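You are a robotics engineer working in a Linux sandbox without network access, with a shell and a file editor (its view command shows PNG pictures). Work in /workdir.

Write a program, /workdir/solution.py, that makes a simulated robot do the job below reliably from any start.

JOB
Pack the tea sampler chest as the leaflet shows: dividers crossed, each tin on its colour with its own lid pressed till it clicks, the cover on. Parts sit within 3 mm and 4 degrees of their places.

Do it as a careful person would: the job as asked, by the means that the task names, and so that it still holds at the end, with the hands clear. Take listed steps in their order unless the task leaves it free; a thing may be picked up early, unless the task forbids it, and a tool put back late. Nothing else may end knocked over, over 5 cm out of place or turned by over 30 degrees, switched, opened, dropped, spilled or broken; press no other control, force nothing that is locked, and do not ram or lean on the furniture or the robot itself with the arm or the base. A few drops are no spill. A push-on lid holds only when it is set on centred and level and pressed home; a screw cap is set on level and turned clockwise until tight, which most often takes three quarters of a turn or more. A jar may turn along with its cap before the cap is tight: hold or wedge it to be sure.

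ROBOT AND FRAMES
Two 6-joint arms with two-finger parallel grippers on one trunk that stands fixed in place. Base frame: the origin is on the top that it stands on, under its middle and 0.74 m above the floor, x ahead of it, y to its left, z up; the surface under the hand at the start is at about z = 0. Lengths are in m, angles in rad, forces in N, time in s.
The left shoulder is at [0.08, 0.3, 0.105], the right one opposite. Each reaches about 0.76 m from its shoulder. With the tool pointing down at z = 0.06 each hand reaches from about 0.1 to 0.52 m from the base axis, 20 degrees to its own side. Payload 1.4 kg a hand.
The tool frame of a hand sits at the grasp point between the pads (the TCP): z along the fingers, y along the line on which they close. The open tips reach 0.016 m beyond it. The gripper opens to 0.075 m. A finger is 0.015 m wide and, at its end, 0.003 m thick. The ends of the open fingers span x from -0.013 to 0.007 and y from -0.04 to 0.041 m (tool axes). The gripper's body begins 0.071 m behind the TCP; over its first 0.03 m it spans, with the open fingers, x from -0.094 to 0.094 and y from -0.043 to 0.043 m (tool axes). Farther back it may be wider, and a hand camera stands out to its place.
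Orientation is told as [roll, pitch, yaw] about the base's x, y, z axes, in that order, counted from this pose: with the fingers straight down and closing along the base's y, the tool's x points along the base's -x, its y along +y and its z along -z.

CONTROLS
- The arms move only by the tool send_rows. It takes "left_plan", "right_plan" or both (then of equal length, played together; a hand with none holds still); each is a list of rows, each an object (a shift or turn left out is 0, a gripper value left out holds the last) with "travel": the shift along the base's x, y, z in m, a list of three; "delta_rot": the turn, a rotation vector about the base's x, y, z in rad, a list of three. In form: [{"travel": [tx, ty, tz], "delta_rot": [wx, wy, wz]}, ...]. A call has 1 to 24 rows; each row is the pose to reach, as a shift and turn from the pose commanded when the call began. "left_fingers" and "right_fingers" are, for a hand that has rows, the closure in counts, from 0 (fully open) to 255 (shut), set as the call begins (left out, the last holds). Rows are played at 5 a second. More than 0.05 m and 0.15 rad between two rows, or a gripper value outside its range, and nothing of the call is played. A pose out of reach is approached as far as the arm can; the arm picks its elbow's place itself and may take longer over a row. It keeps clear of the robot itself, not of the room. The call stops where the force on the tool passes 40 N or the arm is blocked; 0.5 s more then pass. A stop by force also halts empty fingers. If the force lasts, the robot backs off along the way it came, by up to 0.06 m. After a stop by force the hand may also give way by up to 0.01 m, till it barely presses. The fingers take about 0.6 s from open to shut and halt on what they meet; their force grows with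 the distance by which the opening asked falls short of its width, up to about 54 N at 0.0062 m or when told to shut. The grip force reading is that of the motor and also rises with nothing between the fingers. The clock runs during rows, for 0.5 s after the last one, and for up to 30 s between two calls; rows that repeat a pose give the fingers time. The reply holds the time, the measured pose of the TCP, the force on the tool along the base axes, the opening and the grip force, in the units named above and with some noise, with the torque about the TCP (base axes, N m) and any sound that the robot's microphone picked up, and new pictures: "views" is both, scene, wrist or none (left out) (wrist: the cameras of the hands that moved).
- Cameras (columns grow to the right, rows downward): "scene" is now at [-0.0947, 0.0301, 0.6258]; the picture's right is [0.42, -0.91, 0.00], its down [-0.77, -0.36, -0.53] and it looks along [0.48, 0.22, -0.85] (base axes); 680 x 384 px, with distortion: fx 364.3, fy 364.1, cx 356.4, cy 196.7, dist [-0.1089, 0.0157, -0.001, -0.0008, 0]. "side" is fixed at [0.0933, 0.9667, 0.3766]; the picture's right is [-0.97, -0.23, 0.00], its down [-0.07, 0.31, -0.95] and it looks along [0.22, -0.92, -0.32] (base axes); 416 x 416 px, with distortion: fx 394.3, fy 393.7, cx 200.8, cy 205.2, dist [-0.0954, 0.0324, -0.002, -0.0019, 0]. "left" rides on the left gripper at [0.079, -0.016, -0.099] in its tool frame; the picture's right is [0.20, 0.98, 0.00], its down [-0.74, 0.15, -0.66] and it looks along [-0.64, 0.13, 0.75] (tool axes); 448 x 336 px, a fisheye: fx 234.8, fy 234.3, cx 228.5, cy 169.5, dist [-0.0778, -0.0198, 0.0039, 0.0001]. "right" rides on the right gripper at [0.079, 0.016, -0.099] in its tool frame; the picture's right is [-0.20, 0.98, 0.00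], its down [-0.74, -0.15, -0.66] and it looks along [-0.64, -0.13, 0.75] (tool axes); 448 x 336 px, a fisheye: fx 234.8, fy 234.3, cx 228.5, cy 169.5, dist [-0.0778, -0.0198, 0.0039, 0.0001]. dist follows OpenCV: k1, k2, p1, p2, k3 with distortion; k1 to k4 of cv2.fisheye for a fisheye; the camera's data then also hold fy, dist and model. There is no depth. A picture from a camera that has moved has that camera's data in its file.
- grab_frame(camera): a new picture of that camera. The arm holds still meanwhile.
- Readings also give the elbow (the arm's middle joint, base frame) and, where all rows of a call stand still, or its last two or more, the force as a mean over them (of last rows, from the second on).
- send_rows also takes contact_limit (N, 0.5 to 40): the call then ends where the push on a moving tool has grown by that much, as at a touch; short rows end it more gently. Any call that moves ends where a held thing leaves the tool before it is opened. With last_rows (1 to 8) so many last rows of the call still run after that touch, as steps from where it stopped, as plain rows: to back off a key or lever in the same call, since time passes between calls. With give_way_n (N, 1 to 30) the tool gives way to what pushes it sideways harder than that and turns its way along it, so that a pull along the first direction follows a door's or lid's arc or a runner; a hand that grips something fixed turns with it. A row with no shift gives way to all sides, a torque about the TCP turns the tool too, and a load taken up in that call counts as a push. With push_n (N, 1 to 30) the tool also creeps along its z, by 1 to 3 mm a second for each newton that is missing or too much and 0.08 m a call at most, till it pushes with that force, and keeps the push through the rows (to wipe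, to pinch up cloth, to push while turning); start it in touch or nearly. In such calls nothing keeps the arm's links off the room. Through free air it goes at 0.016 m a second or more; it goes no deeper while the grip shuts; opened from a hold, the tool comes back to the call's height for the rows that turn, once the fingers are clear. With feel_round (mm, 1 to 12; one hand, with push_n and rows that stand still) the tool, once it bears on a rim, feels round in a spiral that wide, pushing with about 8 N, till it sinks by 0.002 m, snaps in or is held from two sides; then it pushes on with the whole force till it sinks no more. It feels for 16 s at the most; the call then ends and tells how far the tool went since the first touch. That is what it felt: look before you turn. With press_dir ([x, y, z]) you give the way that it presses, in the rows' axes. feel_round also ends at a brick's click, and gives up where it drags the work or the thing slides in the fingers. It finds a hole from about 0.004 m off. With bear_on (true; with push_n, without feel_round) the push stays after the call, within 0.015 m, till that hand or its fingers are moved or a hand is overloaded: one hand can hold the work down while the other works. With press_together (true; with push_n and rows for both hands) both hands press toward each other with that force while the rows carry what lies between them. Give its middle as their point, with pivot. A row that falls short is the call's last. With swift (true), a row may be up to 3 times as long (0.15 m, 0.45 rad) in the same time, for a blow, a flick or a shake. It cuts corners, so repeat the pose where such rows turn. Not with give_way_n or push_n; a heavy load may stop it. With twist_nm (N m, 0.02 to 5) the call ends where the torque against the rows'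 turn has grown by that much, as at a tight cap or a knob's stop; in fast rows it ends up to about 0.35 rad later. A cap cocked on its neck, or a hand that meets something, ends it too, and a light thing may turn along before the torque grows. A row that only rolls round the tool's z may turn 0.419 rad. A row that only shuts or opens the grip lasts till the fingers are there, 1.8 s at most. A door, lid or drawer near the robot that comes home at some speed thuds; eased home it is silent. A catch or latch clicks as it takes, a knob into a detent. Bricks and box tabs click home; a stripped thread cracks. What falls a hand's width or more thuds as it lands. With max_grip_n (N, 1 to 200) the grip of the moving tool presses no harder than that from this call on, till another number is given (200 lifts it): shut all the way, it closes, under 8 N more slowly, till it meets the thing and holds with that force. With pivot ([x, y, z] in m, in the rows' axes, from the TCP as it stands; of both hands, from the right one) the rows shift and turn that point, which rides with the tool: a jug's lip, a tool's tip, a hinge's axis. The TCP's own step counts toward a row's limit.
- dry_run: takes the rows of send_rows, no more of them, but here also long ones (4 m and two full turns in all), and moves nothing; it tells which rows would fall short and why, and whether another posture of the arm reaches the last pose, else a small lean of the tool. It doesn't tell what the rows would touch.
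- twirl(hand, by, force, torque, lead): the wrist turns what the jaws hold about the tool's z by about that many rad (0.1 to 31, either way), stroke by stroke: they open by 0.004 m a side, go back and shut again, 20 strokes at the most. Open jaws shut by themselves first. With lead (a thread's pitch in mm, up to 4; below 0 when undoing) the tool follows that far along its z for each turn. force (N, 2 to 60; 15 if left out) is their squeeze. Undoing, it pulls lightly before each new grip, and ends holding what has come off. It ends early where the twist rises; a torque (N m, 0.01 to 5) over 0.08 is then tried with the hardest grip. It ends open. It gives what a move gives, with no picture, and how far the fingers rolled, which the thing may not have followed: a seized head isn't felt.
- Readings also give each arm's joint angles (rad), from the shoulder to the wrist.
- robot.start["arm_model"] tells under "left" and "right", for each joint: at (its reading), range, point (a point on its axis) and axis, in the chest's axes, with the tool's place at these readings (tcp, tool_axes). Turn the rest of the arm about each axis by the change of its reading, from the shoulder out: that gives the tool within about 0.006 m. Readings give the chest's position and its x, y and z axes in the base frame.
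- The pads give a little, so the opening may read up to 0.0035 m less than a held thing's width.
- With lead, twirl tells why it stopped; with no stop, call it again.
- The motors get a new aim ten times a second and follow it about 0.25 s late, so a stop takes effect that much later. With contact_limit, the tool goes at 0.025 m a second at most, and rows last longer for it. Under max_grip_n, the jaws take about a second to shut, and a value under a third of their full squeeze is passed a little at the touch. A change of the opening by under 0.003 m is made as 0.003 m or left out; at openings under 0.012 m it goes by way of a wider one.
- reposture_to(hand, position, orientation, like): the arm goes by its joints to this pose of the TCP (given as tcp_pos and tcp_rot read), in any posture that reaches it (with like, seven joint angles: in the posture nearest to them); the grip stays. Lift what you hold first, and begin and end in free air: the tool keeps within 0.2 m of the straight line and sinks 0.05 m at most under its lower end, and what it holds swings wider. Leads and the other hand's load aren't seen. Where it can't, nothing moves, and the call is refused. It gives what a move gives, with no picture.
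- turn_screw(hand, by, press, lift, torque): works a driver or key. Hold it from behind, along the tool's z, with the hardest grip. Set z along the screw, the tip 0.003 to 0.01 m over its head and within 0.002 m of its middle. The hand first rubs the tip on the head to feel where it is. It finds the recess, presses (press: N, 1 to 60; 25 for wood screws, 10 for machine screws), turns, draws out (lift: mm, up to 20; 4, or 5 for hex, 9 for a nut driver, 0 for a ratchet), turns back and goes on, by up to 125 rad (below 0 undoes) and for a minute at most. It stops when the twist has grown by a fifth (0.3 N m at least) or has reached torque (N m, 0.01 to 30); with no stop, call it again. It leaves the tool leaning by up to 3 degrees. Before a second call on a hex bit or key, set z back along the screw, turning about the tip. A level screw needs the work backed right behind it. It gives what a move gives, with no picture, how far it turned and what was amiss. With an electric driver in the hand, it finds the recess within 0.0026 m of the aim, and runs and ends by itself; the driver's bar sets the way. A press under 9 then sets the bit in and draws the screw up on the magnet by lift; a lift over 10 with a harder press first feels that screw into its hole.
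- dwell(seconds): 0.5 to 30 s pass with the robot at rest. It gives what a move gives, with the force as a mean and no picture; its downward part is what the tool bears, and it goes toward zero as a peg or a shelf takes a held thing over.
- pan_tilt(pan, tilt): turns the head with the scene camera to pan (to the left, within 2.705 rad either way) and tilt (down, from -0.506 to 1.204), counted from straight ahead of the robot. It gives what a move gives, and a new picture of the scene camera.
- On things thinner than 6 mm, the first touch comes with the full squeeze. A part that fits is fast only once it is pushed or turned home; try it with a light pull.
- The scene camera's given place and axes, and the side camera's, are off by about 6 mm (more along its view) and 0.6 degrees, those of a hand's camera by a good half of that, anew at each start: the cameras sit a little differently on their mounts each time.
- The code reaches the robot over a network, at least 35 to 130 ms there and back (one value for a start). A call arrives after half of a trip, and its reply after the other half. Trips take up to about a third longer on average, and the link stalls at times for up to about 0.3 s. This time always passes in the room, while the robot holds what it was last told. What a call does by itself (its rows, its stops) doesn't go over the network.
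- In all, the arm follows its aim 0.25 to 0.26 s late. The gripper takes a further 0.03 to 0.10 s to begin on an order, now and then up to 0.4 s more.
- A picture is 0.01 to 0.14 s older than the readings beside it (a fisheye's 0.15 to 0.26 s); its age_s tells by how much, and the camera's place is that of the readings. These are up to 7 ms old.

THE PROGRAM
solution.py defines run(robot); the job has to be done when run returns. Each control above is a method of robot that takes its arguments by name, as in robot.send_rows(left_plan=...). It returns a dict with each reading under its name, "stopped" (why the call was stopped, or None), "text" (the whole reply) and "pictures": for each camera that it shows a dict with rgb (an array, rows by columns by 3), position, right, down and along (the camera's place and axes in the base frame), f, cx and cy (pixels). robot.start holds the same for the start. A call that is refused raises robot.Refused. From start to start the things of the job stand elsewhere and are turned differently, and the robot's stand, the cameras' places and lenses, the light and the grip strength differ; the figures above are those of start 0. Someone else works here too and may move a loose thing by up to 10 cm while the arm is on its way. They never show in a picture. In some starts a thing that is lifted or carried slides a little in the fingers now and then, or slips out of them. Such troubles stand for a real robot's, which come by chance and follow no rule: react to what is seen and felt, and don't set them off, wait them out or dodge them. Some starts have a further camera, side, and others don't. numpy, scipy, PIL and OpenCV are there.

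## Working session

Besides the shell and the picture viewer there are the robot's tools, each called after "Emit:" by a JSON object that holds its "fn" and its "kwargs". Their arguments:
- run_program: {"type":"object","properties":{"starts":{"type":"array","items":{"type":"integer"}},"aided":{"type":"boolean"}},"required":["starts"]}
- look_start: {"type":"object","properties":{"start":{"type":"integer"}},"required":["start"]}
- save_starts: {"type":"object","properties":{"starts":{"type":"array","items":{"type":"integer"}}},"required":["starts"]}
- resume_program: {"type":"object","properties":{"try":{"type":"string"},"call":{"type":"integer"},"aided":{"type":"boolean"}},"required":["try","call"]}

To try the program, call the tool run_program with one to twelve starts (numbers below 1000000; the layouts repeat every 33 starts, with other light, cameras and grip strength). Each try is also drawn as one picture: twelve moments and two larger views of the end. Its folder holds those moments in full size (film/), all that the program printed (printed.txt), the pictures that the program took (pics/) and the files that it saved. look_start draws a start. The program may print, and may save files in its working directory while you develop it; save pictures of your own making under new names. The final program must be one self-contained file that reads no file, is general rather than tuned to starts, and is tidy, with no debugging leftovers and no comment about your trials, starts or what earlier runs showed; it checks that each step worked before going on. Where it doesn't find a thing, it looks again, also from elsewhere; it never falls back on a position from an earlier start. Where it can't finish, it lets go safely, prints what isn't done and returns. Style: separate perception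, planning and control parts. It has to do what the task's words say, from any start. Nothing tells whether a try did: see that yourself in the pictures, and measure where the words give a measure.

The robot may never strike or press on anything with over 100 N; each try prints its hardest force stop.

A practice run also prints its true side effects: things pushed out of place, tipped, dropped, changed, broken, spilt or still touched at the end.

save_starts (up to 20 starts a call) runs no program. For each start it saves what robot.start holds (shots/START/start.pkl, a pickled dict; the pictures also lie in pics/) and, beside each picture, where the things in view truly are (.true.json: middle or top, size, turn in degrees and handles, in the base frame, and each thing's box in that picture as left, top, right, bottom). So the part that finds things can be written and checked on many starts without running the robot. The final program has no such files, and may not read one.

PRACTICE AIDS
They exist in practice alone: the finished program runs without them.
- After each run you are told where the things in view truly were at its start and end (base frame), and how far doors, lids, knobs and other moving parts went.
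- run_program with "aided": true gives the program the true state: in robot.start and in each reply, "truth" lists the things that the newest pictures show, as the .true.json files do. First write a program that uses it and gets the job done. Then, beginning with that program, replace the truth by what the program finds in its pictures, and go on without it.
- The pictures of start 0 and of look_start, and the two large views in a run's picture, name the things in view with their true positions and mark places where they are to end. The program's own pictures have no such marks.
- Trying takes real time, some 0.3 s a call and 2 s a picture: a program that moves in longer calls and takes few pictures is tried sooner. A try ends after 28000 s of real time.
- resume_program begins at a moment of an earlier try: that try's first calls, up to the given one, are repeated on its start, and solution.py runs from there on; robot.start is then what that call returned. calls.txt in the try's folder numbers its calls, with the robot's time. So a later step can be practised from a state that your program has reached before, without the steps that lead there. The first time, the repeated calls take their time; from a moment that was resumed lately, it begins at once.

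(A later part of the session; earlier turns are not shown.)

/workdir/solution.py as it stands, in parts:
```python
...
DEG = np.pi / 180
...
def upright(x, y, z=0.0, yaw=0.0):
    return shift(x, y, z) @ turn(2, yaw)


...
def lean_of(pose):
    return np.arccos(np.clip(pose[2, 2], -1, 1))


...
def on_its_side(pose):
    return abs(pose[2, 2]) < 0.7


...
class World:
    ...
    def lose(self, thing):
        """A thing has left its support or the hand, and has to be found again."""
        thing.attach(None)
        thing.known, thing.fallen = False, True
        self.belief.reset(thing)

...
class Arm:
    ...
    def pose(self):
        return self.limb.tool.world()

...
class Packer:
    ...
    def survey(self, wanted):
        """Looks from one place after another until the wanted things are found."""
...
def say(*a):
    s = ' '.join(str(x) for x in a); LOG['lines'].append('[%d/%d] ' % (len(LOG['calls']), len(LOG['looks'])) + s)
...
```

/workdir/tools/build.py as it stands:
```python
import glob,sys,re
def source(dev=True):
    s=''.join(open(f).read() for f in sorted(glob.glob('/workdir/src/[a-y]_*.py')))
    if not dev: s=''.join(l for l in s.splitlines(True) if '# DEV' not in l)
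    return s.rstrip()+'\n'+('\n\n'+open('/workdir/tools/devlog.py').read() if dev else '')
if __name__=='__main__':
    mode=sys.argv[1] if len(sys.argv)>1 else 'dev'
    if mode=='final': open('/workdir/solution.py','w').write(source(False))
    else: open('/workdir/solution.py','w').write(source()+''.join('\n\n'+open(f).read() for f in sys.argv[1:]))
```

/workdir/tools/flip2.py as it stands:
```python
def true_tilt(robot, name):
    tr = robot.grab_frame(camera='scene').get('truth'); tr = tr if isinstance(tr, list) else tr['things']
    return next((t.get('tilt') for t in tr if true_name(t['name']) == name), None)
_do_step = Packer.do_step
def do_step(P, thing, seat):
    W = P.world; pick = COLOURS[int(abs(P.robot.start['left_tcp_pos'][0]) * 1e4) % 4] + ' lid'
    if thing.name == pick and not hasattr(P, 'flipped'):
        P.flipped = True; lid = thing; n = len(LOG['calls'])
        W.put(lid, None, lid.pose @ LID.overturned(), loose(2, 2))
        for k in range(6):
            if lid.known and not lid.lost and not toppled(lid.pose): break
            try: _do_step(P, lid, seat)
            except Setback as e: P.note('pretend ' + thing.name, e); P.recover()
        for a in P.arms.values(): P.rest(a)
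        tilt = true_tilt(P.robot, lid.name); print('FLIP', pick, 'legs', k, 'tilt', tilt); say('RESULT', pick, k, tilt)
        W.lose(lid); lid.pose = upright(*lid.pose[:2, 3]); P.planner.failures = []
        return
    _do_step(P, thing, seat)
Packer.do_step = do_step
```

Emit:
{"fn": "run_program", "kwargs": {"starts": [134,27,12,3], "aided": true}}

```text
start 134: the program ran to its end; ended at 628 s after 444 calls; force stops 0; side effects: none; picture: runs/057_start134/film.png
truly, at the start (base frame, m): sampler chest middle [0.317, 0.031, 0.021], turned -89.0 degrees; dark divider middle [0.196, 0.234, 0.025], turned -113.0 degrees; pale divider middle [0.244, 0.214, 0.025], turned -113.0 degrees; red tea tin middle [0.428, -0.176, 0.029], turned -4.0 degrees; yellow tea tin middle [0.25, -0.129, 0.029], turned 175.0 degrees; green tea tin middle [0.151, 0.034, 0.029], turned 106.0 degrees; blue tea tin middle [0.44, 0.009, 0.029], turned -172.0 degrees; chest cover middle [0.388, 0.257, 0.035], turned -81.0 degrees; red tin lid middle [0.451, 0.114, 0.008], turned 31.0 degrees; yellow tin lid middle [0.352, -0.101, 0.008], turned -94.0 degrees; green tin lid middle [0.107, -0.162, 0.008], turned -44.0 degrees; blue tin lid middle [0.45, -0.075, 0.008], turned -107.0 degrees; divider block middle [0.22, 0.224, 0.01], turned -113.0 degrees; leaflet middle [0.622, 0.097, 0.133], turned -96.0 degrees
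truly, at the end (base frame, m): sampler chest middle [0.317, 0.031, 0.021], turned -89.0 degrees; dark divider middle [0.316, 0.031, 0.025], turned -89.0 degrees; pale divider middle [0.316, 0.032, 0.025], turned -179.0 degrees; red tea tin middle [0.347, 0.064, 0.037], turned 173.0 degrees; yellow tea tin middle [0.348, 0.0, 0.037], turned 160.0 degrees; green tea tin middle [0.286, 0.063, 0.037], turned 167.0 degrees; blue tea tin middle [0.286, -0.001, 0.037], turned -171.0 degrees; chest cover middle [0.316, 0.032, 0.065], turned -89.0 degrees; red tin lid middle [0.347, 0.064, 0.063], turned 15.0 degrees; yellow tin lid middle [0.348, 0.0, 0.063], turned -108.0 degrees; green tin lid middle [0.286, 0.063, 0.063], turned -43.0 degrees; blue tin lid middle [0.286, -0.001, 0.063], turned -88.0 degrees; divider block middle [0.22, 0.224, 0.01], turned -113.0 degrees
The dark divider: injected drop from 27 mm.
The pale divider: injected drop from 27 mm.
The red tin: stopped in row 10 (right hand): the held thing left the tool; the commanded pose is now the measured one.
The red tin: injected drop from 26 mm.
The yellow tin: injected drop from 35 mm.
The red lid: injected drop from 3 mm.
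The blue lid: injected drop from 13 mm.
The cover: injected drop from 3 mm.
tins off r 0.3 y 1.2 g 0.4 b 1.5
calls 443 looks 152 cpu 75 t 627.3

start 27: the program ran to its end; ended at 685 s after 474 calls; force stops 0; side effects: none; picture: runs/057_start27/film.png
truly, at the start (base frame, m): sampler chest middle [0.226, 0.155, 0.021], turned -179.0 degrees; dark divider middle [0.181, 0.319, 0.025], turned -62.0 degrees; pale divider middle [0.227, 0.344, 0.025], turned -62.0 degrees; red tea tin middle [0.269, -0.068, 0.029], turned 71.0 degrees; yellow tea tin middle [0.155, -0.038, 0.029], turned 59.0 degrees; green tea tin middle [0.411, 0.097, 0.029], turned 179.0 degrees; blue tea tin middle [0.225, -0.15, 0.029], turned 179.0 degrees; chest cover middle [0.388, 0.333, 0.035], turned -98.0 degrees; red tin lid middle [0.361, -0.104, 0.008], turned -99.0 degrees; yellow tin lid middle [0.329, -0.186, 0.008], turned 95.0 degrees; green tin lid middle [0.47, -0.22, 0.008], turned -178.0 degrees; blue tin lid middle [0.264, -0.273, 0.008], turned -89.0 degrees; divider block middle [0.204, 0.332, 0.01], turned -62.0 degrees; leaflet middle [0.612, 0.049, 0.133], turned -82.0 degrees
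truly, at the end (base frame, m): sampler chest middle [0.226, 0.154, 0.021], turned -179.0 degrees; dark divider middle [0.226, 0.154, 0.025], turned 2.0 degrees; pale divider middle [0.226, 0.155, 0.025], turned -89.0 degrees; red tea tin middle [0.26, 0.124, 0.037], turned 75.0 degrees; yellow tea tin middle [0.194, 0.122, 0.037], turned 120.0 degrees; green tea tin middle [0.258, 0.185, 0.037], turned 151.0 degrees; blue tea tin middle [0.193, 0.184, 0.037], turned -165.0 degrees; chest cover middle [0.226, 0.154, 0.065], turned -179.0 degrees; red tin lid middle [0.26, 0.124, 0.063], turned -84.0 degrees; yellow tin lid middle [0.194, 0.122, 0.063], turned 125.0 degrees; green tin lid middle [0.258, 0.185, 0.063], turned -132.0 degrees; blue tin lid middle [0.193, 0.184, 0.063], turned -13.0 degrees; divider block middle [0.204, 0.331, 0.01], turned -62.0 degrees
The dark divider: injected drop from 27 mm.
The pale divider: injected drop from 27 mm.
The red tin: injected drop from 24 mm.
The yellow tin: injected drop from 37 mm.
The red lid: injected drop from 2 mm.
The blue lid: the right arm cannot get down to it.
The blue lid: injected drop from 12 mm.
The blue lid: it did not click.
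The cover: injected drop from 5 mm.
tins off r 0.7 y 0.7 g 0.4 b 0.3
calls 473 looks 151 cpu 59 t 684.4

start 12: the program ran to its end; ended at 669 s after 449 calls; force stops 0; side effects: none; picture: runs/057_start12/film.png
truly, at the start (base frame, m): sampler chest middle [0.198, 0.055, 0.021], turned 120.0 degrees; dark divider middle [0.218, 0.256, 0.025], turned -107.0 degrees; pale divider middle [0.268, 0.241, 0.025], turned -107.0 degrees; red tea tin middle [0.459, -0.036, 0.029], turned 70.0 degrees; yellow tea tin middle [0.386, 0.137, 0.029], turned -90.0 degrees; green tea tin middle [0.462, -0.158, 0.029], turned -21.0 degrees; blue tea tin middle [0.358, -0.049, 0.029], turned 34.0 degrees; chest cover middle [0.417, 0.279, 0.035], turned -85.0 degrees; red tin lid middle [0.249, -0.339, 0.008], turned 175.0 degrees; yellow tin lid middle [0.442, -0.334, 0.008], turned -68.0 degrees; green tin lid middle [0.238, -0.219, 0.008], turned 39.0 degrees; blue tin lid middle [0.226, -0.106, 0.008], turned 52.0 degrees; divider block middle [0.243, 0.249, 0.01], turned -107.0 degrees; leaflet middle [0.628, 0.154, 0.133], turned -93.0 degrees
truly, at the end (base frame, m): sampler chest middle [0.198, 0.054, 0.021], turned 119.0 degrees; dark divider middle [0.197, 0.055, 0.025], turned 119.0 degrees; pale divider middle [0.198, 0.055, 0.025], turned 29.0 degrees; red tea tin middle [0.187, 0.011, 0.037], turned 78.0 degrees; yellow tea tin middle [0.155, 0.069, 0.037], turned -76.0 degrees; green tea tin middle [0.24, 0.04, 0.037], turned 8.0 degrees; blue tea tin middle [0.208, 0.098, 0.037], turned 61.0 degrees; chest cover middle [0.197, 0.055, 0.065], turned -60.0 degrees; red tin lid middle [0.187, 0.011, 0.063], turned -143.0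 degrees; yellow tin lid middle [0.155, 0.069, 0.063], turned 96.0 degrees; green tin lid middle [0.24, 0.04, 0.063], turned 116.0 degrees; blue tin lid middle [0.208, 0.098, 0.063], turned 84.0 degrees; divider block middle [0.236, 0.251, 0.01], turned -106.0 degrees
The dark divider: injected drop from 27 mm.
The pale divider: injected drop from 26 mm.
The red tin: injected drop from 25 mm.
The yellow tin: injected drop from 36 mm.
The red lid: injected drop from 2 mm.
The yellow lid: stopped in row 6 (right hand): the held thing left the tool; the commanded pose is now the measured one.
The blue lid: injected drop from 13 mm.
The cover: injected drop from 3 mm.
tins off r 0.6 y 1.3 g 0.8 b 1.1
calls 448 looks 152 cpu 57 t 668.5

start 3: the program ran to its end; ended at 582 s after 392 calls; force stops 0; side effects: none; picture: runs/057_start3/film.png
truly, at the start (base frame, m): sampler chest middle [0.333, -0.156, 0.021], turned -110.0 degrees; dark divider middle [0.138, 0.009, 0.025], turned -100.0 degrees; pale divider middle [0.189, -0.001, 0.025], turned -100.0 degrees; red tea tin middle [0.154, -0.15, 0.029], turned -18.0 degrees; yellow tea tin middle [0.166, -0.239, 0.029], turned 105.0 degrees; green tea tin middle [0.261, -0.351, 0.029], turned 143.0 degrees; blue tea tin middle [0.386, -0.438, 0.029], turned -3.0 degrees; chest cover middle [0.399, 0.091, 0.035], turned -89.0 degrees; red tin lid middle [0.454, -0.308, 0.008], turned 166.0 degrees; yellow tin lid middle [0.371, -0.532, 0.008], turned 92.0 degrees; green tin lid middle [0.066, -0.51, 0.008], turned 155.0 degrees; blue tin lid middle [0.28, -0.446, 0.008], turned 75.0 degrees; leaflet middle [0.62, -0.15, 0.133], turned -91.0 degrees; divider block middle [0.163, 0.004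, 0.01], turned -100.0 degrees
truly, at the end (base frame, m): sampler chest middle [0.333, -0.156, 0.021], turned -110.0 degrees; dark divider middle [0.333, -0.156, 0.025], turned -110.0 degrees; pale divider middle [0.332, -0.156, 0.025], turned 160.0 degrees; red tea tin middle [0.372, -0.135, 0.037], turned -38.0 degrees; yellow tea tin middle [0.351, -0.196, 0.037], turned 161.0 degrees; green tea tin middle [0.316, -0.114, 0.037], turned 168.0 degrees; blue tea tin middle [0.293, -0.176, 0.037], turned 37.0 degrees; chest cover middle [0.334, -0.156, 0.065], turned -110.0 degrees; red tin lid middle [0.372, -0.135, 0.063], turned 101.0 degrees; yellow tin lid middle [0.351, -0.196, 0.063], turned 58.0 degrees; green tin lid middle [0.316, -0.114, 0.063], turned -105.0 degrees; blue tin lid middle [0.293, -0.176, 0.063], turned 126.0 degrees; divider block middle [0.164, 0.003, 0.01], turned -101.0 degrees; leaflet middle [0.62, -0.15, 0.133], turned -91.0 degrees
The dark divider: injected drop from 26 mm.
The pale divider: injected drop from 27 mm.
The red tin: injected drop from 27 mm.
The yellow tin: injected drop from 37 mm.
The red lid: injected drop from 2 mm.
The blue lid: injected drop from 12 mm.
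The cover: injected drop from 1 mm.
tins off r 1.3 y 1.3 g 1.0 b 0.3
calls 391 looks 129 cpu 47 t 581.9
```

```bash
cd /workdir && sed -e 's/if lid.known and not lid.lost and not toppled(lid.pose): break/if lid.known and not lid.lost and on_its_side(lid.pose): break/' tools/flip2.py > tools/flip3.py && diff tools/flip2.py tools/flip3.py; grep -n "def on_its_side" -A4 src/*.py; python3 tools/build.py tools/flip3.py && python3 -m py_compile solution.py
```

```text
11c11
<             if lid.known and not lid.lost and not toppled(lid.pose): break
---
>             if lid.known and not lid.lost and on_its_side(lid.pose): break
src/a_geometry.py:93:def on_its_side(pose):
src/a_geometry.py-94-    return abs(pose[2, 2]) < 0.7
src/a_geometry.py-95-
src/a_geometry.py-96-
src/a_geometry.py-97-def wrap(angle, period=2 * np.pi):
```

Emit:
{"fn": "run_program", "kwargs": {"starts": [1,5,9,20,30], "aided": true}}

```text
start 1: the program ran to its end; ended at 1833 s after 1274 calls; force stops 0; side effects: none; picture: runs/058_start1/film.png
truly, at the start (base frame, m): sampler chest middle [0.398, 0.083, 0.021], turned -92.0 degrees; dark divider middle [0.198, 0.288, 0.025], turned -70.0 degrees; pale divider middle [0.247, 0.306, 0.025], turned -70.0 degrees; red tea tin middle [0.222, 0.169, 0.029], turned -162.0 degrees; yellow tea tin middle [0.267, -0.217, 0.029], turned 11.0 degrees; green tea tin middle [0.172, -0.029, 0.029], turned -14.0 degrees; blue tea tin middle [0.098, -0.171, 0.029], turned 172.0 degrees; chest cover middle [0.383, 0.311, 0.035], turned -101.0 degrees; red tin lid middle [0.37, -0.112, 0.008], turned -28.0 degrees; yellow tin lid middle [0.357, -0.346, 0.008], turned -55.0 degrees; green tin lid middle [0.402, -0.252, 0.008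], turned -137.0 degrees; blue tin lid middle [0.523, -0.133, 0.008], turned -132.0 degrees; divider block middle [0.223, 0.297, 0.01], turned -70.0 degrees; leaflet middle [0.63, 0.161, 0.133], turned -85.0 degrees
truly, at the end (base frame, m): sampler chest middle [0.398, 0.083, 0.021], turned -92.0 degrees; dark divider middle [0.399, 0.083, 0.025], turned -92.0 degrees; pale divider middle [0.398, 0.083, 0.025], turned -2.0 degrees; red tea tin middle [0.43, 0.115, 0.037], turned -134.0 degrees; yellow tea tin middle [0.427, 0.049, 0.037], turned 55.0 degrees; green tea tin middle [0.368, 0.118, 0.037], turned 44.0 degrees; blue tea tin middle [0.367, 0.051, 0.037], turned -173.0 degrees; chest cover middle [0.398, 0.083, 0.065], turned -92.0 degrees; red tin lid middle [0.43, 0.115, 0.063], turned -14.0 degrees; yellow tin lid middle [0.427, 0.049, 0.063], turned 4.0 degrees; green tin lid middle [0.368, 0.118, 0.063], turned -106.0 degrees; blue tin lid middle [0.367, 0.051, 0.063], turned 6.0 degrees; divider block middle [0.218, 0.295, 0.01], turned -70.0 degrees
The blue tin: the left arm cannot get down to it.
The blue tin: the left arm cannot get down to it.
pretend blue lid: it does not go in.
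pretend blue lid: it does not go in.
pretend blue lid: it does not go in.
pretend blue lid: it does not go in.
pretend blue lid: it does not go in.
FLIP blue lid legs 5 tilt 180
tins off r 0.4 y 0.6 g 1.3 b 0.9
calls 1273 looks 496 cpu 215 t 1833.2

start 5: the program ran to its end; ended at 1895 s after 1240 calls; force stops 0; side effects: none; picture: runs/058_start5/film.png
truly, at the start (base frame, m): sampler chest middle [0.308, 0.068, 0.021], turned -78.0 degrees; dark divider middle [0.21, 0.237, 0.025], turned -60.0 degrees; pale divider middle [0.255, 0.263, 0.025], turned -60.0 degrees; red tea tin middle [0.301, -0.081, 0.029], turned 43.0 degrees; yellow tea tin middle [0.472, 0.085, 0.029], turned 47.0 degrees; green tea tin middle [0.324, -0.199, 0.029], turned 112.0 degrees; blue tea tin middle [0.095, -0.125, 0.029], turned 88.0 degrees; chest cover middle [0.405, 0.308, 0.035], turned 102.0 degrees; red tin lid middle [0.406, -0.156, 0.008], turned -82.0 degrees; yellow tin lid middle [0.168, 0.073, 0.008], turned 157.0 degrees; green tin lid middle [0.234, -0.178, 0.008], turned 99.0 degrees; blue tin lid middle [0.191, -0.349, 0.008], turned 164.0 degrees; divider block middle [0.232, 0.25, 0.01], turned -60.0 degrees; leaflet middle [0.629, 0.044, 0.133], turned -88.0 degrees
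truly, at the end (base frame, m): sampler chest middle [0.309, 0.068, 0.021], turned -78.0 degrees; dark divider middle [0.309, 0.068, 0.025], turned -78.0 degrees; pale divider middle [0.308, 0.068, 0.025], turned 12.0 degrees; red tea tin middle [0.333, 0.106, 0.037], turned 98.0 degrees; yellow tea tin middle [0.345, 0.042, 0.037], turned 15.0 degrees; green tea tin middle [0.271, 0.094, 0.037], turned 124.0 degrees; blue tea tin middle [0.286, 0.029, 0.037], turned 85.0 degrees; chest cover middle [0.405, 0.308, 0.035], turned 102.0 degrees; red tin lid middle [0.333, 0.106, 0.063], turned -56.0 degrees; yellow tin lid middle [0.342, -0.128, 0.028], turned -117.0 degrees; green tin lid middle [0.234, -0.178, 0.008], turned 99.0 degrees; blue tin lid middle [0.191, -0.349, 0.008], turned 164.0 degrees; divider block middle [0.229, 0.249, 0.01], turned -61.0 degrees
pretend yellow lid: it does not go in.
pretend yellow lid: it does not go in.
pretend yellow lid: it does not go in.
pretend yellow lid: it does not go in.
pretend yellow lid: it does not go in.
FLIP yellow lid legs 5 tilt None
Not done: the yellow lid.
Not done: the green lid.
Not done: the blue lid.
Not done: the cover.
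tins off r 0.8 y 170.4 g 274.3 b 390.2
calls 1239 looks 519 cpu 340 t 1895.2

start 9: the program ran to its end; ended at 2496 s after 1224 calls; force stops 0; side effects: none; picture: runs/058_start9/film.png
truly, at the start (base frame, m): sampler chest middle [0.221, 0.033, 0.021], turned 164.0 degrees; dark divider middle [0.214, 0.253, 0.025], turned -114.0 degrees; pale divider middle [0.262, 0.231, 0.025], turned -114.0 degrees; red tea tin middle [0.197, -0.136, 0.029], turned 55.0 degrees; yellow tea tin middle [0.439, -0.109, 0.029], turned -59.0 degrees; green tea tin middle [0.231, -0.371, 0.029], turned -25.0 degrees; blue tea tin middle [0.399, 0.084, 0.029], turned 133.0 degrees; chest cover middle [0.388, 0.242, 0.035], turned 88.0 degrees; red tin lid middle [0.304, -0.175, 0.008], turned 56.0 degrees; yellow tin lid middle [0.569, -0.169, 0.008], turned -131.0 degrees; green tin lid middle [0.173, -0.274, 0.008], turned -86.0 degrees; blue tin lid middle [0.474, -0.22, 0.008], turned -24.0 degrees; divider block middle [0.238, 0.242, 0.01], turned -114.0 degrees; leaflet middle [0.627, 0.145, 0.133], turned -87.0 degrees
truly, at the end (base frame, m): sampler chest middle [0.221, 0.033, 0.021], turned 164.0 degrees; dark divider middle [0.221, 0.032, 0.025], turned 164.0 degrees; pale divider middle [0.222, 0.032, 0.025], turned 74.0 degrees; red tea tin middle [0.244, -0.007, 0.037], turned 69.0 degrees; yellow tea tin middle [0.182, 0.011, 0.037], turned 30.0 degrees; green tea tin middle [0.261, 0.052, 0.037], turned 78.0 degrees; blue tea tin middle [0.199, 0.072, 0.035], turned 74.0 degrees; chest cover middle [0.388, 0.242, 0.035], turned 88.0 degrees; red tin lid middle [0.304, -0.175, 0.008], turned 56.0 degrees; yellow tin lid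 middle [0.569, -0.169, 0.008], turned -131.0 degrees; green tin lid middle [0.173, -0.274, 0.008], turned -86.0 degrees; blue tin lid middle [0.474, -0.22, 0.008], turned -24.0 degrees; divider block middle [0.234, 0.243, 0.01], turned -114.0 degrees
The pale divider: the fingers did not get round it.
The blue tin: stopped in row 9 (left hand): the held thing left the tool; the commanded pose is now the measured one.
The blue tin: it is not to be found.
The blue tin: it is not to be found.
The blue tin: it is not to be found.
The blue tin: it is not to be found.
The blue tin: it is not to be found.
The blue tin: it is not to be found.
The blue tin: it is not to be found.
The blue tin: it is not to be found.
The blue tin: it is not to be found.
The blue tin: it is not to be found.
The blue tin: it is not to be found.
The blue tin: it is not to be found.
The blue tin: it is not to be found.
The blue tin: it is not to be found.
The blue tin: it is not to be found.
Not done: the blue tin.
Not done: the red lid.
Not done: the yellow lid.
Not done: the green lid.
Not done: the blue lid.
Not done: the cover.
tins off r 179.7 y 428.3 g 339.1 b 401.5
calls 1223 looks 406 cpu 197 t 2496.2

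start 20: the program ran to its end; ended at 2511 s after 1693 calls; force stops 0; side effects: none; picture: runs/058_start20/film.png
truly, at the start (base frame, m): sampler chest middle [0.517, -0.004, 0.021], turned -156.0 degrees; dark divider middle [0.722, 0.171, 0.025], turned -175.0 degrees; pale divider middle [0.726, 0.119, 0.025], turned -175.0 degrees; red tea tin middle [0.116, -0.032, 0.029], turned 168.0 degrees; yellow tea tin middle [0.273, -0.276, 0.029], turned -27.0 degrees; green tea tin middle [0.317, 0.031, 0.029], turned 164.0 degrees; blue tea tin middle [0.354, 0.281, 0.029], turned -76.0 degrees; chest cover middle [0.768, -0.101, 0.035], turned -158.0 degrees; red tin lid middle [0.345, -0.058, 0.008], turned 16.0 degrees; yellow tin lid middle [0.216, -0.035, 0.008], turned -33.0 degrees; green tin lid middle [0.289, -0.171, 0.008], turned -51.0 degrees; blue tin lid middle [0.224, 0.086, 0.008], turned -2.0 degrees; leaflet middle [0.588, -0.346, 0.133], turned 179.0 degrees; divider block middle [0.724, 0.145, 0.01], turned -175.0 degrees
truly, at the end (base frame, m): sampler chest middle [0.504, 0.006, 0.021], turned -153.0 degrees; dark divider middle [0.503, 0.006, 0.025], turned -153.0 degrees; pale divider middle [0.504, 0.006, 0.025], turned 117.0 degrees; red tea tin middle [0.547, -0.005, 0.037], turned 116.0 degrees; yellow tea tin middle [0.489, -0.036, 0.037], turned 28.0 degrees; green tea tin middle [0.517, 0.048, 0.037], turned 167.0 degrees; blue tea tin middle [0.461, 0.018, 0.037], turned -92.0 degrees; chest cover middle [0.503, 0.007, 0.065], turned -153.0 degrees; red tin lid middle [0.547, -0.005, 0.063], turned 39.0 degrees; yellow tin lid middle [0.489, -0.036, 0.063], turned -11.0 degrees; green tin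 lid middle [0.517, 0.048, 0.063], turned -17.0 degrees; blue tin lid middle [0.461, 0.018, 0.063], turned -86.0 degrees; leaflet middle [0.588, -0.346, 0.133], turned 179.0 degrees
pretend blue lid: it does not go in.
pretend blue lid: it does not go in.
pretend blue lid: it does not go in.
pretend blue lid: it does not go in.
FLIP blue lid legs 5 tilt None
The red tin: it does not go in.
The cover: stopped in row 5 (right hand): the held thing left the tool; the commanded pose is now the measured one.
The cover: the fingers did not get round it.
The cover: the fingers did not get round it.
tins off r 1.5 y 0.3 g 2.2 b 0.5
calls 1692 looks 632 cpu 362 t 2510.6

start 30: the program ran to its end; ended at 1789 s after 1299 calls; force stops 0; side effects: none; picture: runs/058_start30/film.png
truly, at the start (base frame, m): sampler chest middle [0.31, 0.046, 0.021], turned -88.0 degrees; dark divider middle [0.202, 0.259, 0.025], turned -74.0 degrees; pale divider middle [0.252, 0.273, 0.025], turned -74.0 degrees; red tea tin middle [0.425, -0.125, 0.029], turned -147.0 degrees; yellow tea tin middle [0.292, -0.315, 0.029], turned -3.0 degrees; green tea tin middle [0.505, -0.311, 0.029], turned -154.0 degrees; blue tea tin middle [0.312, -0.113, 0.029], turned -140.0 degrees; chest cover middle [0.424, 0.252, 0.035], turned -86.0 degrees; red tin lid middle [0.207, -0.21, 0.008], turned 150.0 degrees; yellow tin lid middle [0.455, 0.094, 0.008], turned 119.0 degrees; green tin lid middle [0.144, 0.083, 0.008], turned -87.0 degrees; blue tin lid middle [0.092, -0.087, 0.008], turned -158.0 degrees; divider block middle [0.227, 0.266, 0.01], turned -74.0 degrees; leaflet middle [0.637, 0.123, 0.133], turned -96.0 degrees
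truly, at the end (base frame, m): sampler chest middle [0.31, 0.046, 0.021], turned -88.0 degrees; dark divider middle [0.31, 0.045, 0.025], turned -88.0 degrees; pale divider middle [0.31, 0.046, 0.025], turned 2.0 degrees; red tea tin middle [0.339, 0.079, 0.037], turned -100.0 degrees; yellow tea tin middle [0.344, 0.016, 0.037], turned 74.0 degrees; green tea tin middle [0.278, 0.077, 0.037], turned -121.0 degrees; blue tea tin middle [0.28, 0.012, 0.037], turned -122.0 degrees; chest cover middle [0.31, 0.046, 0.065], turned -88.0 degrees; red tin lid middle [0.339, 0.079, 0.063], turned -163.0 degrees; yellow tin lid middle [0.344, 0.016, 0.063], turned 138.0 degrees; green tin lid middle [0.278, 0.077, 0.063], turned -129.0 degrees; blue tin lid middle [0.28, 0.012, 0.063], turned -170.0 degrees; divider block middle [0.224, 0.266, 0.01], turned -74.0 degrees
pretend yellow lid: it does not go in.
pretend yellow lid: it does not go in.
pretend yellow lid: it does not go in.
pretend yellow lid: it does not go in.
pretend yellow lid: it does not go in.
FLIP yellow lid legs 5 tilt 180
tins off r 1.0 y 2.7 g 0.7 b 0.5
calls 1298 looks 507 cpu 260 t 1788.7
```

```bash
cd /workdir; cp tmp/final_v2.py solution.py; n=$(grep -n RESULT runs/058_start5/notes.txt | cut -d: -f1); tail -n +$n runs/058_start5/notes.txt | grep -v "home \|look scene" | cut -c1-190 | head -70; echo ======; grep -B14 -A14 "TEXT stopped" runs/058_start9/notes.txt | cut -c1-190
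```

```text
[946/405] RESULT yellow lid 5 None
[946/405] yellow tin left 10 6.0 seat [ 0.  0. 42.] 0 0
[950/406]       hollow yellow lid 0.73
[950/407]       look left che=104/107 cov=197/241 bt=33/47 yt=112/121 rl=59/76 yl=86/88 gl=75/85
[953/407]       hollow yellow lid 0.7
[953/408]       look left che=81/84 cov=108/133 bt=46/75 rl=59/73 yt=101/113 yl=80/92 gl=41/47
[955/408]       hollow yellow lid 0.68
[955/409]       look left che=57/58 cov=86/93 gt=12/12 bt=51/85 rl=57/73 yt=96/107 yl=78/88 gl=31/37
[955/409]   grip miss [ 0.   1.  -1.3  0.1 -0.2  0.2]
[958/409]       hollow yellow lid 0.77
[958/410]       look left che=119/126 cov=213/255 yt=103/118 bt=35/52 rl=52/76 yl=87/94 gl=77/83
[961/411]       hollow yellow lid 0.77
[961/412]       look left che=119/125 cov=203/249 yt=104/118 bt=34/50 rl=51/74 yl=88/94 gl=78/85
[964/412]       hollow yellow lid 0.72
[964/413]       look left che=86/102 cov=150/173 yt=96/112 bt=48/76 rl=56/75 yl=83/93 gl=56/57
[966/413]       hollow yellow lid 0.73
[966/414]       look left che=96/101 cov=134/156 yt=99/112 bt=49/77 rl=54/73 yl=87/93 gl=52/55
[966/414]   aim [ 0.2 -0.6 36.3] [ 0.2 -1.3 36.3 -0.  -0.  -0.4]
[967/414]   lower 26 [ 0.5 -1.6 27.7 -0.1 -0.1 -0.4]
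[968/414]   lower 4 [ 1.1 -2.1  5.4 -0.3 -0.3 -0.4]
[971/414]       hollow yellow lid 0.67
[971/415]       look left che=59/61 cov=86/100 gt=12/12 bt=62/93 rl=57/74 yt=81/95 yl=76/88 gl=32/37
[971/415]   set [ 0.4 -0.5  1.2] [ 1.1 -0.1  0.9 -0.2 -0.1 -0. ]
[974/415]       hollow yellow lid 0.71
[974/416]       look left che=61/63 cov=89/98 gt=13/13 bt=60/97 rl=58/74 yt=77/91 yl=78/89 gl=37/40
[974/416]   set [ 0.1 -0.3  1.1] [-0.8 -0.6  0.5 -0.2  0.1 -0.2]
[974/416]   down [-0.8 -0.6  0.5 -0.2  0.1 -0.2]
[978/416]       hollow yellow lid 0.71
[978/417]       look left che=97/99 cov=151/174 bt=50/78 yt=91/103 rl=56/74 yl=85/93 gl=54/58
[978/417]   left [-0.8 -0.4  0.   0.   0.   0. ] False
[978/417] yellow lid left 145 4.5 spot [0.  0.  6.9] 180 93
[982/418]       hollow yellow lid 0.68
[982/419]       look left che=178/201 bt=95/107 yt=78/92 blo=17/22 gt=73/102 yl=73/77 rl=19/29 gl=20/20 bl=68/69
[985/419]       hollow yellow lid 0.62
[985/420]       look left che=143/151 bt=80/96 yt=61/62 yl=77/77 bl=87/92
[987/420]       hollow yellow lid 0.66
[987/421]       look left che=119/127 bt=63/77 yl=77/77 bl=63/71
[987/421]   grip miss [ 0.6  0.4 -1.3  0.2 -0.2  0.3]
[990/422]       look left che=211/229 yl=73/73 bt=107/119 blo=16/23 yt=81/92 gt=65/99 rl=21/32 bl=75/75
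[990/422]       truth yl [ 0.3 -0.7 -0.3] yaw 0 tilt 180/179
[994/424]       look left yl=63/65 gl=82/90 bl=33/42
[994/424]       truth yl [ 0.5 -1.1 -1.4] yaw 0 tilt 92/93
[997/425]       look left che=38/47 yl=68/68 gl=34/35
[997/425]       truth yl [ 0.6 -2.3 -0.9] yaw 0 tilt 93/94
[999/426]       look left che=36/42 yl=68/70 gl=27/29
[999/426]       truth yl [ 0.7 -1.9 -0.6] yaw 0 tilt 93/94
[999/426]   set [0.2 0.4 0.1] [ 0.2  0.3 -0.1  0.2 -0.1 -0.1]
[999/426]   down [ 0.2  0.3 -0.1  0.2 -0.1 -0.1]
[1003/427]       look left che=34/40 yl!15/88 gl=37/39
[1003/427]       truth yl [ 5.7 28.3 19.5] yaw 0 tilt 93/180
[1003/427]   left [ -5.3 -37.9 -27.9 -71.5 -71.5  67.8] False
[1003/427] yellow lid left 20 0.5 seat [0.  0.  6.5] 0 0
[1006/428]       hollow yellow lid 0.69
[1006/429]       look left che=66/69 yl=69/91 gl=78/88 bl=84/92
[1006/429]       truth yl [ 0.5 -1.3 -0.5] yaw 0 tilt 180/180
[1006/429] yellow lid right 135 4.8 spot [0.  0.  6.9] 180 93
[1012/430]       hollow yellow lid 0.55
[1012/431]       look right che=267/303 gl=24/24 cov=166/225 yl=67/88 blo=105/110 bt=69/80 yt!30/65 gt=29/46 rl=27/42
[1012/431]       truth yl [-1.  -0.6 -0.5] yaw 0 tilt 180/180
[1015/432]       look right che=230/253 gl=73/83 yl=82/95 blo=91/100 yt=26/30
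[1015/432]       truth yl [-0.8 -0.5 -0.5] yaw 0 tilt 180/180
[1017/433]       look right gl=80/92 che=149/177 yl=73/82 blo=82/104 yt=30/31
[1017/433]       truth yl [-0.8 -0.6 -0.5] yaw 0 tilt 180/180
[1018/433]   grip miss [-0.3 -0.7  0.9 -0.1 -0.2  0.5]
[1021/434]       look right che=275/313 yl=47/61 gl=26/26 cov=148/219 bt=70/80 yt=40/65 gt!25/50 rl=27/42
[1021/434]       truth yl [-0.7  0.2  0.5] yaw 0 tilt 179/180
[1025/436]       look right yl=67/78 gl=75/85 bl=73/89
[1025/436]       truth yl [-0.6 -1.2 -2.5] yaw 0 tilt 93/93
[1028/437]       look right yl=68/78 gl=84/88 bl=49/60
[1028/437]       truth yl [-1.4 -1.1 -1.4] yaw 0 tilt 93/93
======
[195/65]       truth gt [ 1.   1.  -0.3] yaw 0 tilt 0/0
[195/65]   set [-0.  -0.4 -0.3] [-0.1 -0.5 -0.3 -0.1  0.3 -0. ]
[195/65]   down [-0.1 -0.5 -0.3 -0.1  0.3 -0. ]
[199/66]       look right che=158/161 cov=371/444 yt=15/16 rt=60/70 gt=88/98 blo=117/146 bt=80/83
[199/66]   left [-0.9 -0.9  0.   0.   0.   0. ] False
[199/66] blue tin left 20 3.4 seat [ 0.  0. 42.] 0 0
[205/67]       look scene lea=61/61 che=400/443 cov=600/662 blo=155/174 yt=77/81 rt=59/68 gt=61/75 bt=115/126 gl=88/90 rl=87/91 bl=94/94 yl=95/95
[205/68]       look left cov=312/343 bt=101/118 rl=60/61 bl=89/95 yl=41/41
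[208/69]       look left che=38/38 cov=249/309 bt=108/125 rl=39/44 bl=89/93
[210/70]       look left che=46/46 cov=219/276 bt=116/131 rl=32/37 bl=87/93
[210/70]     home 0 [ 0.2 -0.4 -2. ]
[210/70]   grip miss [ 0.3 -0.4 -2.   0.1  0.1  0.1]
[213/71]       look left che=16/24 cov=304/358 bt=106/124 rl=60/64 bl=92/95 yl=82/91
[213/71]       truth bt [ 2.3  0.4 -0.1] yaw 0 tilt 0/0
[215/71]       TEXT stopped in row 9 (left hand): the held thing left the tool; the commanded pose is now the measured one
[215/71] SETBACK The blue tin stopped in row 9 (left hand): the held thing left the tool; the commanded pose is now the measured one
[222/72]       look scene lea=93/94 che=331/402 cov=676/726 blo=154/174 yt=72/81 bt!9/88 rt=59/69 gt=59/75 gl=87/90 rl=83/91 bl=93/94 yl=95/95
[222/72]       truth bt [-1.1 -2.6  2. ] yaw 0 tilt 0/90
[223/73]       look right che=65/73 cov=92/112 rt=16/16 rl=78/90 bl=86/95 yl=51/59
[223/73]       truth bt [-1.1 -2.6  2. ] yaw 0 tilt 0/90
[223/73]   survey []
[226/74]       look scene lea=80/80 che=308/353 cov=681/723 blo=160/175 yt=72/79 bt!5/83 rt=63/68 gt=65/73 gl=79/89 rl=87/91
[226/74]       truth bt [-1.2 -2.7  2. ] yaw 0 tilt 0/90
[227/75]       look right che=178/213 cov=521/631 blo=130/166 rt=68/81 yt=76/91 gt=54/66 bt!13/58 rl=76/88 bl=86/93 yl=97/98
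[227/75]       truth bt [-1.2 -2.7  2. ] yaw 0 tilt 0/90
[227/75]   survey []
[233/76]       look scene lea=60/60 che=332/376 cov=265/281 blo=149/169 yt=77/84 bt!11/86 rt=63/71 gt=64/76 gl=90/91 rl=85/91 bl=90/97 yl=94/96
[233/76]       truth bt [-1.3 -2.7  2. ] yaw 0 tilt 0/90
[234/77]       look left che=108/131 cov=616/756 blo=135/169 bt!5/43
```

View /workdir/runs/058_start9/film.png

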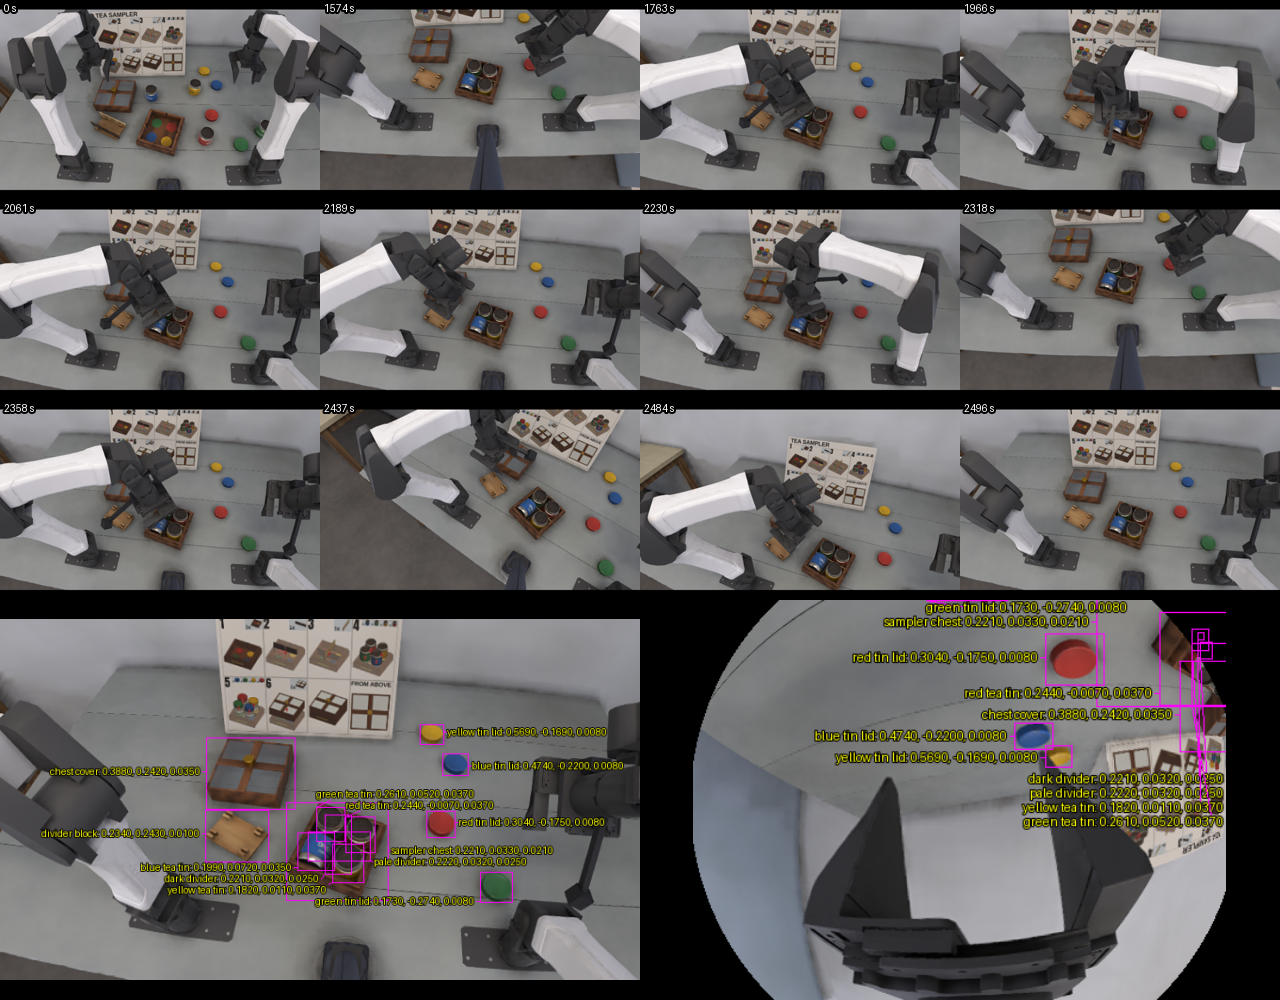

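```bash
cd /workdir && grep -E "^\[[0-9/]+\] (yellow lid|SETBACK|RESULT)|  left \[" runs/058_start5/notes.txt | tail -34 | cut -c1-110; python3 - <<'EOF'
s=open('/workdir/tools/flip2.py').read()
s=s.replace("    _do_step(P, thing, seat)\nPacker","""    if thing.name == pick and thing.known and not thing.lost and on_its_side(thing.pose) and not hasattr(P, 'forgot'):
        P.forgot = True; W.lose(thing); thing.pose = upright(*(thing.pose[:2, 3] + [0.03, -0.02]))
        P.survey([thing]); tilt = true_tilt(P.robot, pick)
        print('FORGOT', pick, 'found', thing.known, 'believed', round(lean_of(thing.pose) / DEG), 'true', tilt); say('FORGOT')
        return
    _do_step(P, thing, seat)\nPacker""")
open('/workdir/tools/flip3.py','w').write(s)
EOF
python3 tools/build.py tools/flip3.py && python3 -m py_compile solution.py
```

```text
[644/271] SETBACK pretend yellow lid it does not go in
[658/276]   left [1.6 0.  0.  0.  0.  0. ] False
[658/276] yellow lid left 20 3.4 seat [0.  0.  6.5] 0 0
[785/335] SETBACK pretend yellow lid it does not go in
[799/340]   left [-0.4  0.2  0.   0.   0.  -0. ] False
[799/340] yellow lid right 10 4.9 seat [0.  0.  6.5] 0 0
[929/400] SETBACK pretend yellow lid it does not go in
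[943/405]   left [ 2.2 -1.   0.   0.   0.   0. ] False
[946/405] RESULT yellow lid 5 None
[978/417]   left [-0.8 -0.4  0.   0.   0.   0. ] False
[978/417] yellow lid left 145 4.5 spot [0.  0.  6.9] 180 93
[1003/427]   left [ -5.3 -37.9 -27.9 -71.5 -71.5  67.8] False
[1003/427] yellow lid left 20 0.5 seat [0.  0.  6.5] 0 0
[1006/429] yellow lid right 135 4.8 spot [0.  0.  6.9] 180 93
[1034/439]   left [-0.1 -1.  -0.3  0.  -0.   0. ] False
[1034/439] yellow lid right 85 0.6 spot [0.  0.  6.9] 93 93
[1058/449]   left [-36.8   5.1 -27.9 -59.5  78.7  57.5] False
[1058/449] yellow lid right 20 0.5 seat [0.  0.  6.5] 0 0
[1061/451] yellow lid right 135 2.0 spot [0.  0.  6.9] 180 93
[1086/461]   left [ -1.6  41.7 -27.9  54.  -93.5 -88.7] False
[1086/461] yellow lid right 20 0.5 seat [0.  0.  6.5] 0 0
[1090/463] yellow lid left 145 5.1 spot [0.  0.  6.9] 180 93
[1118/473]   left [  -7.9  -41.8  -27.9  -30.4  113.6 -107.8] False
[1118/473] yellow lid left 20 0.5 seat [0.  0.  6.5] 0 0
[1121/475] yellow lid right 135 3.3 spot [0.  0.  6.9] 180 93
[1149/485]   left [ -3.9  36.8 -27.9  16.1 122.5 116.3] False
[1149/485] yellow lid right 20 0.5 seat [0.  0.  6.5] 0 0
[1153/487] yellow lid left 145 4.6 spot [0.  0.  6.9] 180 93
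[1180/497]   left [  -3.4  -39.9  -27.9  -30.4  113.6 -107.8] False
[1180/497] yellow lid left 20 0.5 seat [0.  0.  6.5] 0 0
[1183/499] yellow lid right 135 4.9 spot [0.  0.  6.9] 180 93
[1213/509]   left [-0.8 -0.1 -0.7 -0.8  0.  -0.2] False
[1213/509] yellow lid right 85 0.6 spot [0.  0.  6.9] 92 93
[1237/519]   left [-0.  -1.4 -0.7 -0.  -0.2  0.1] False
```

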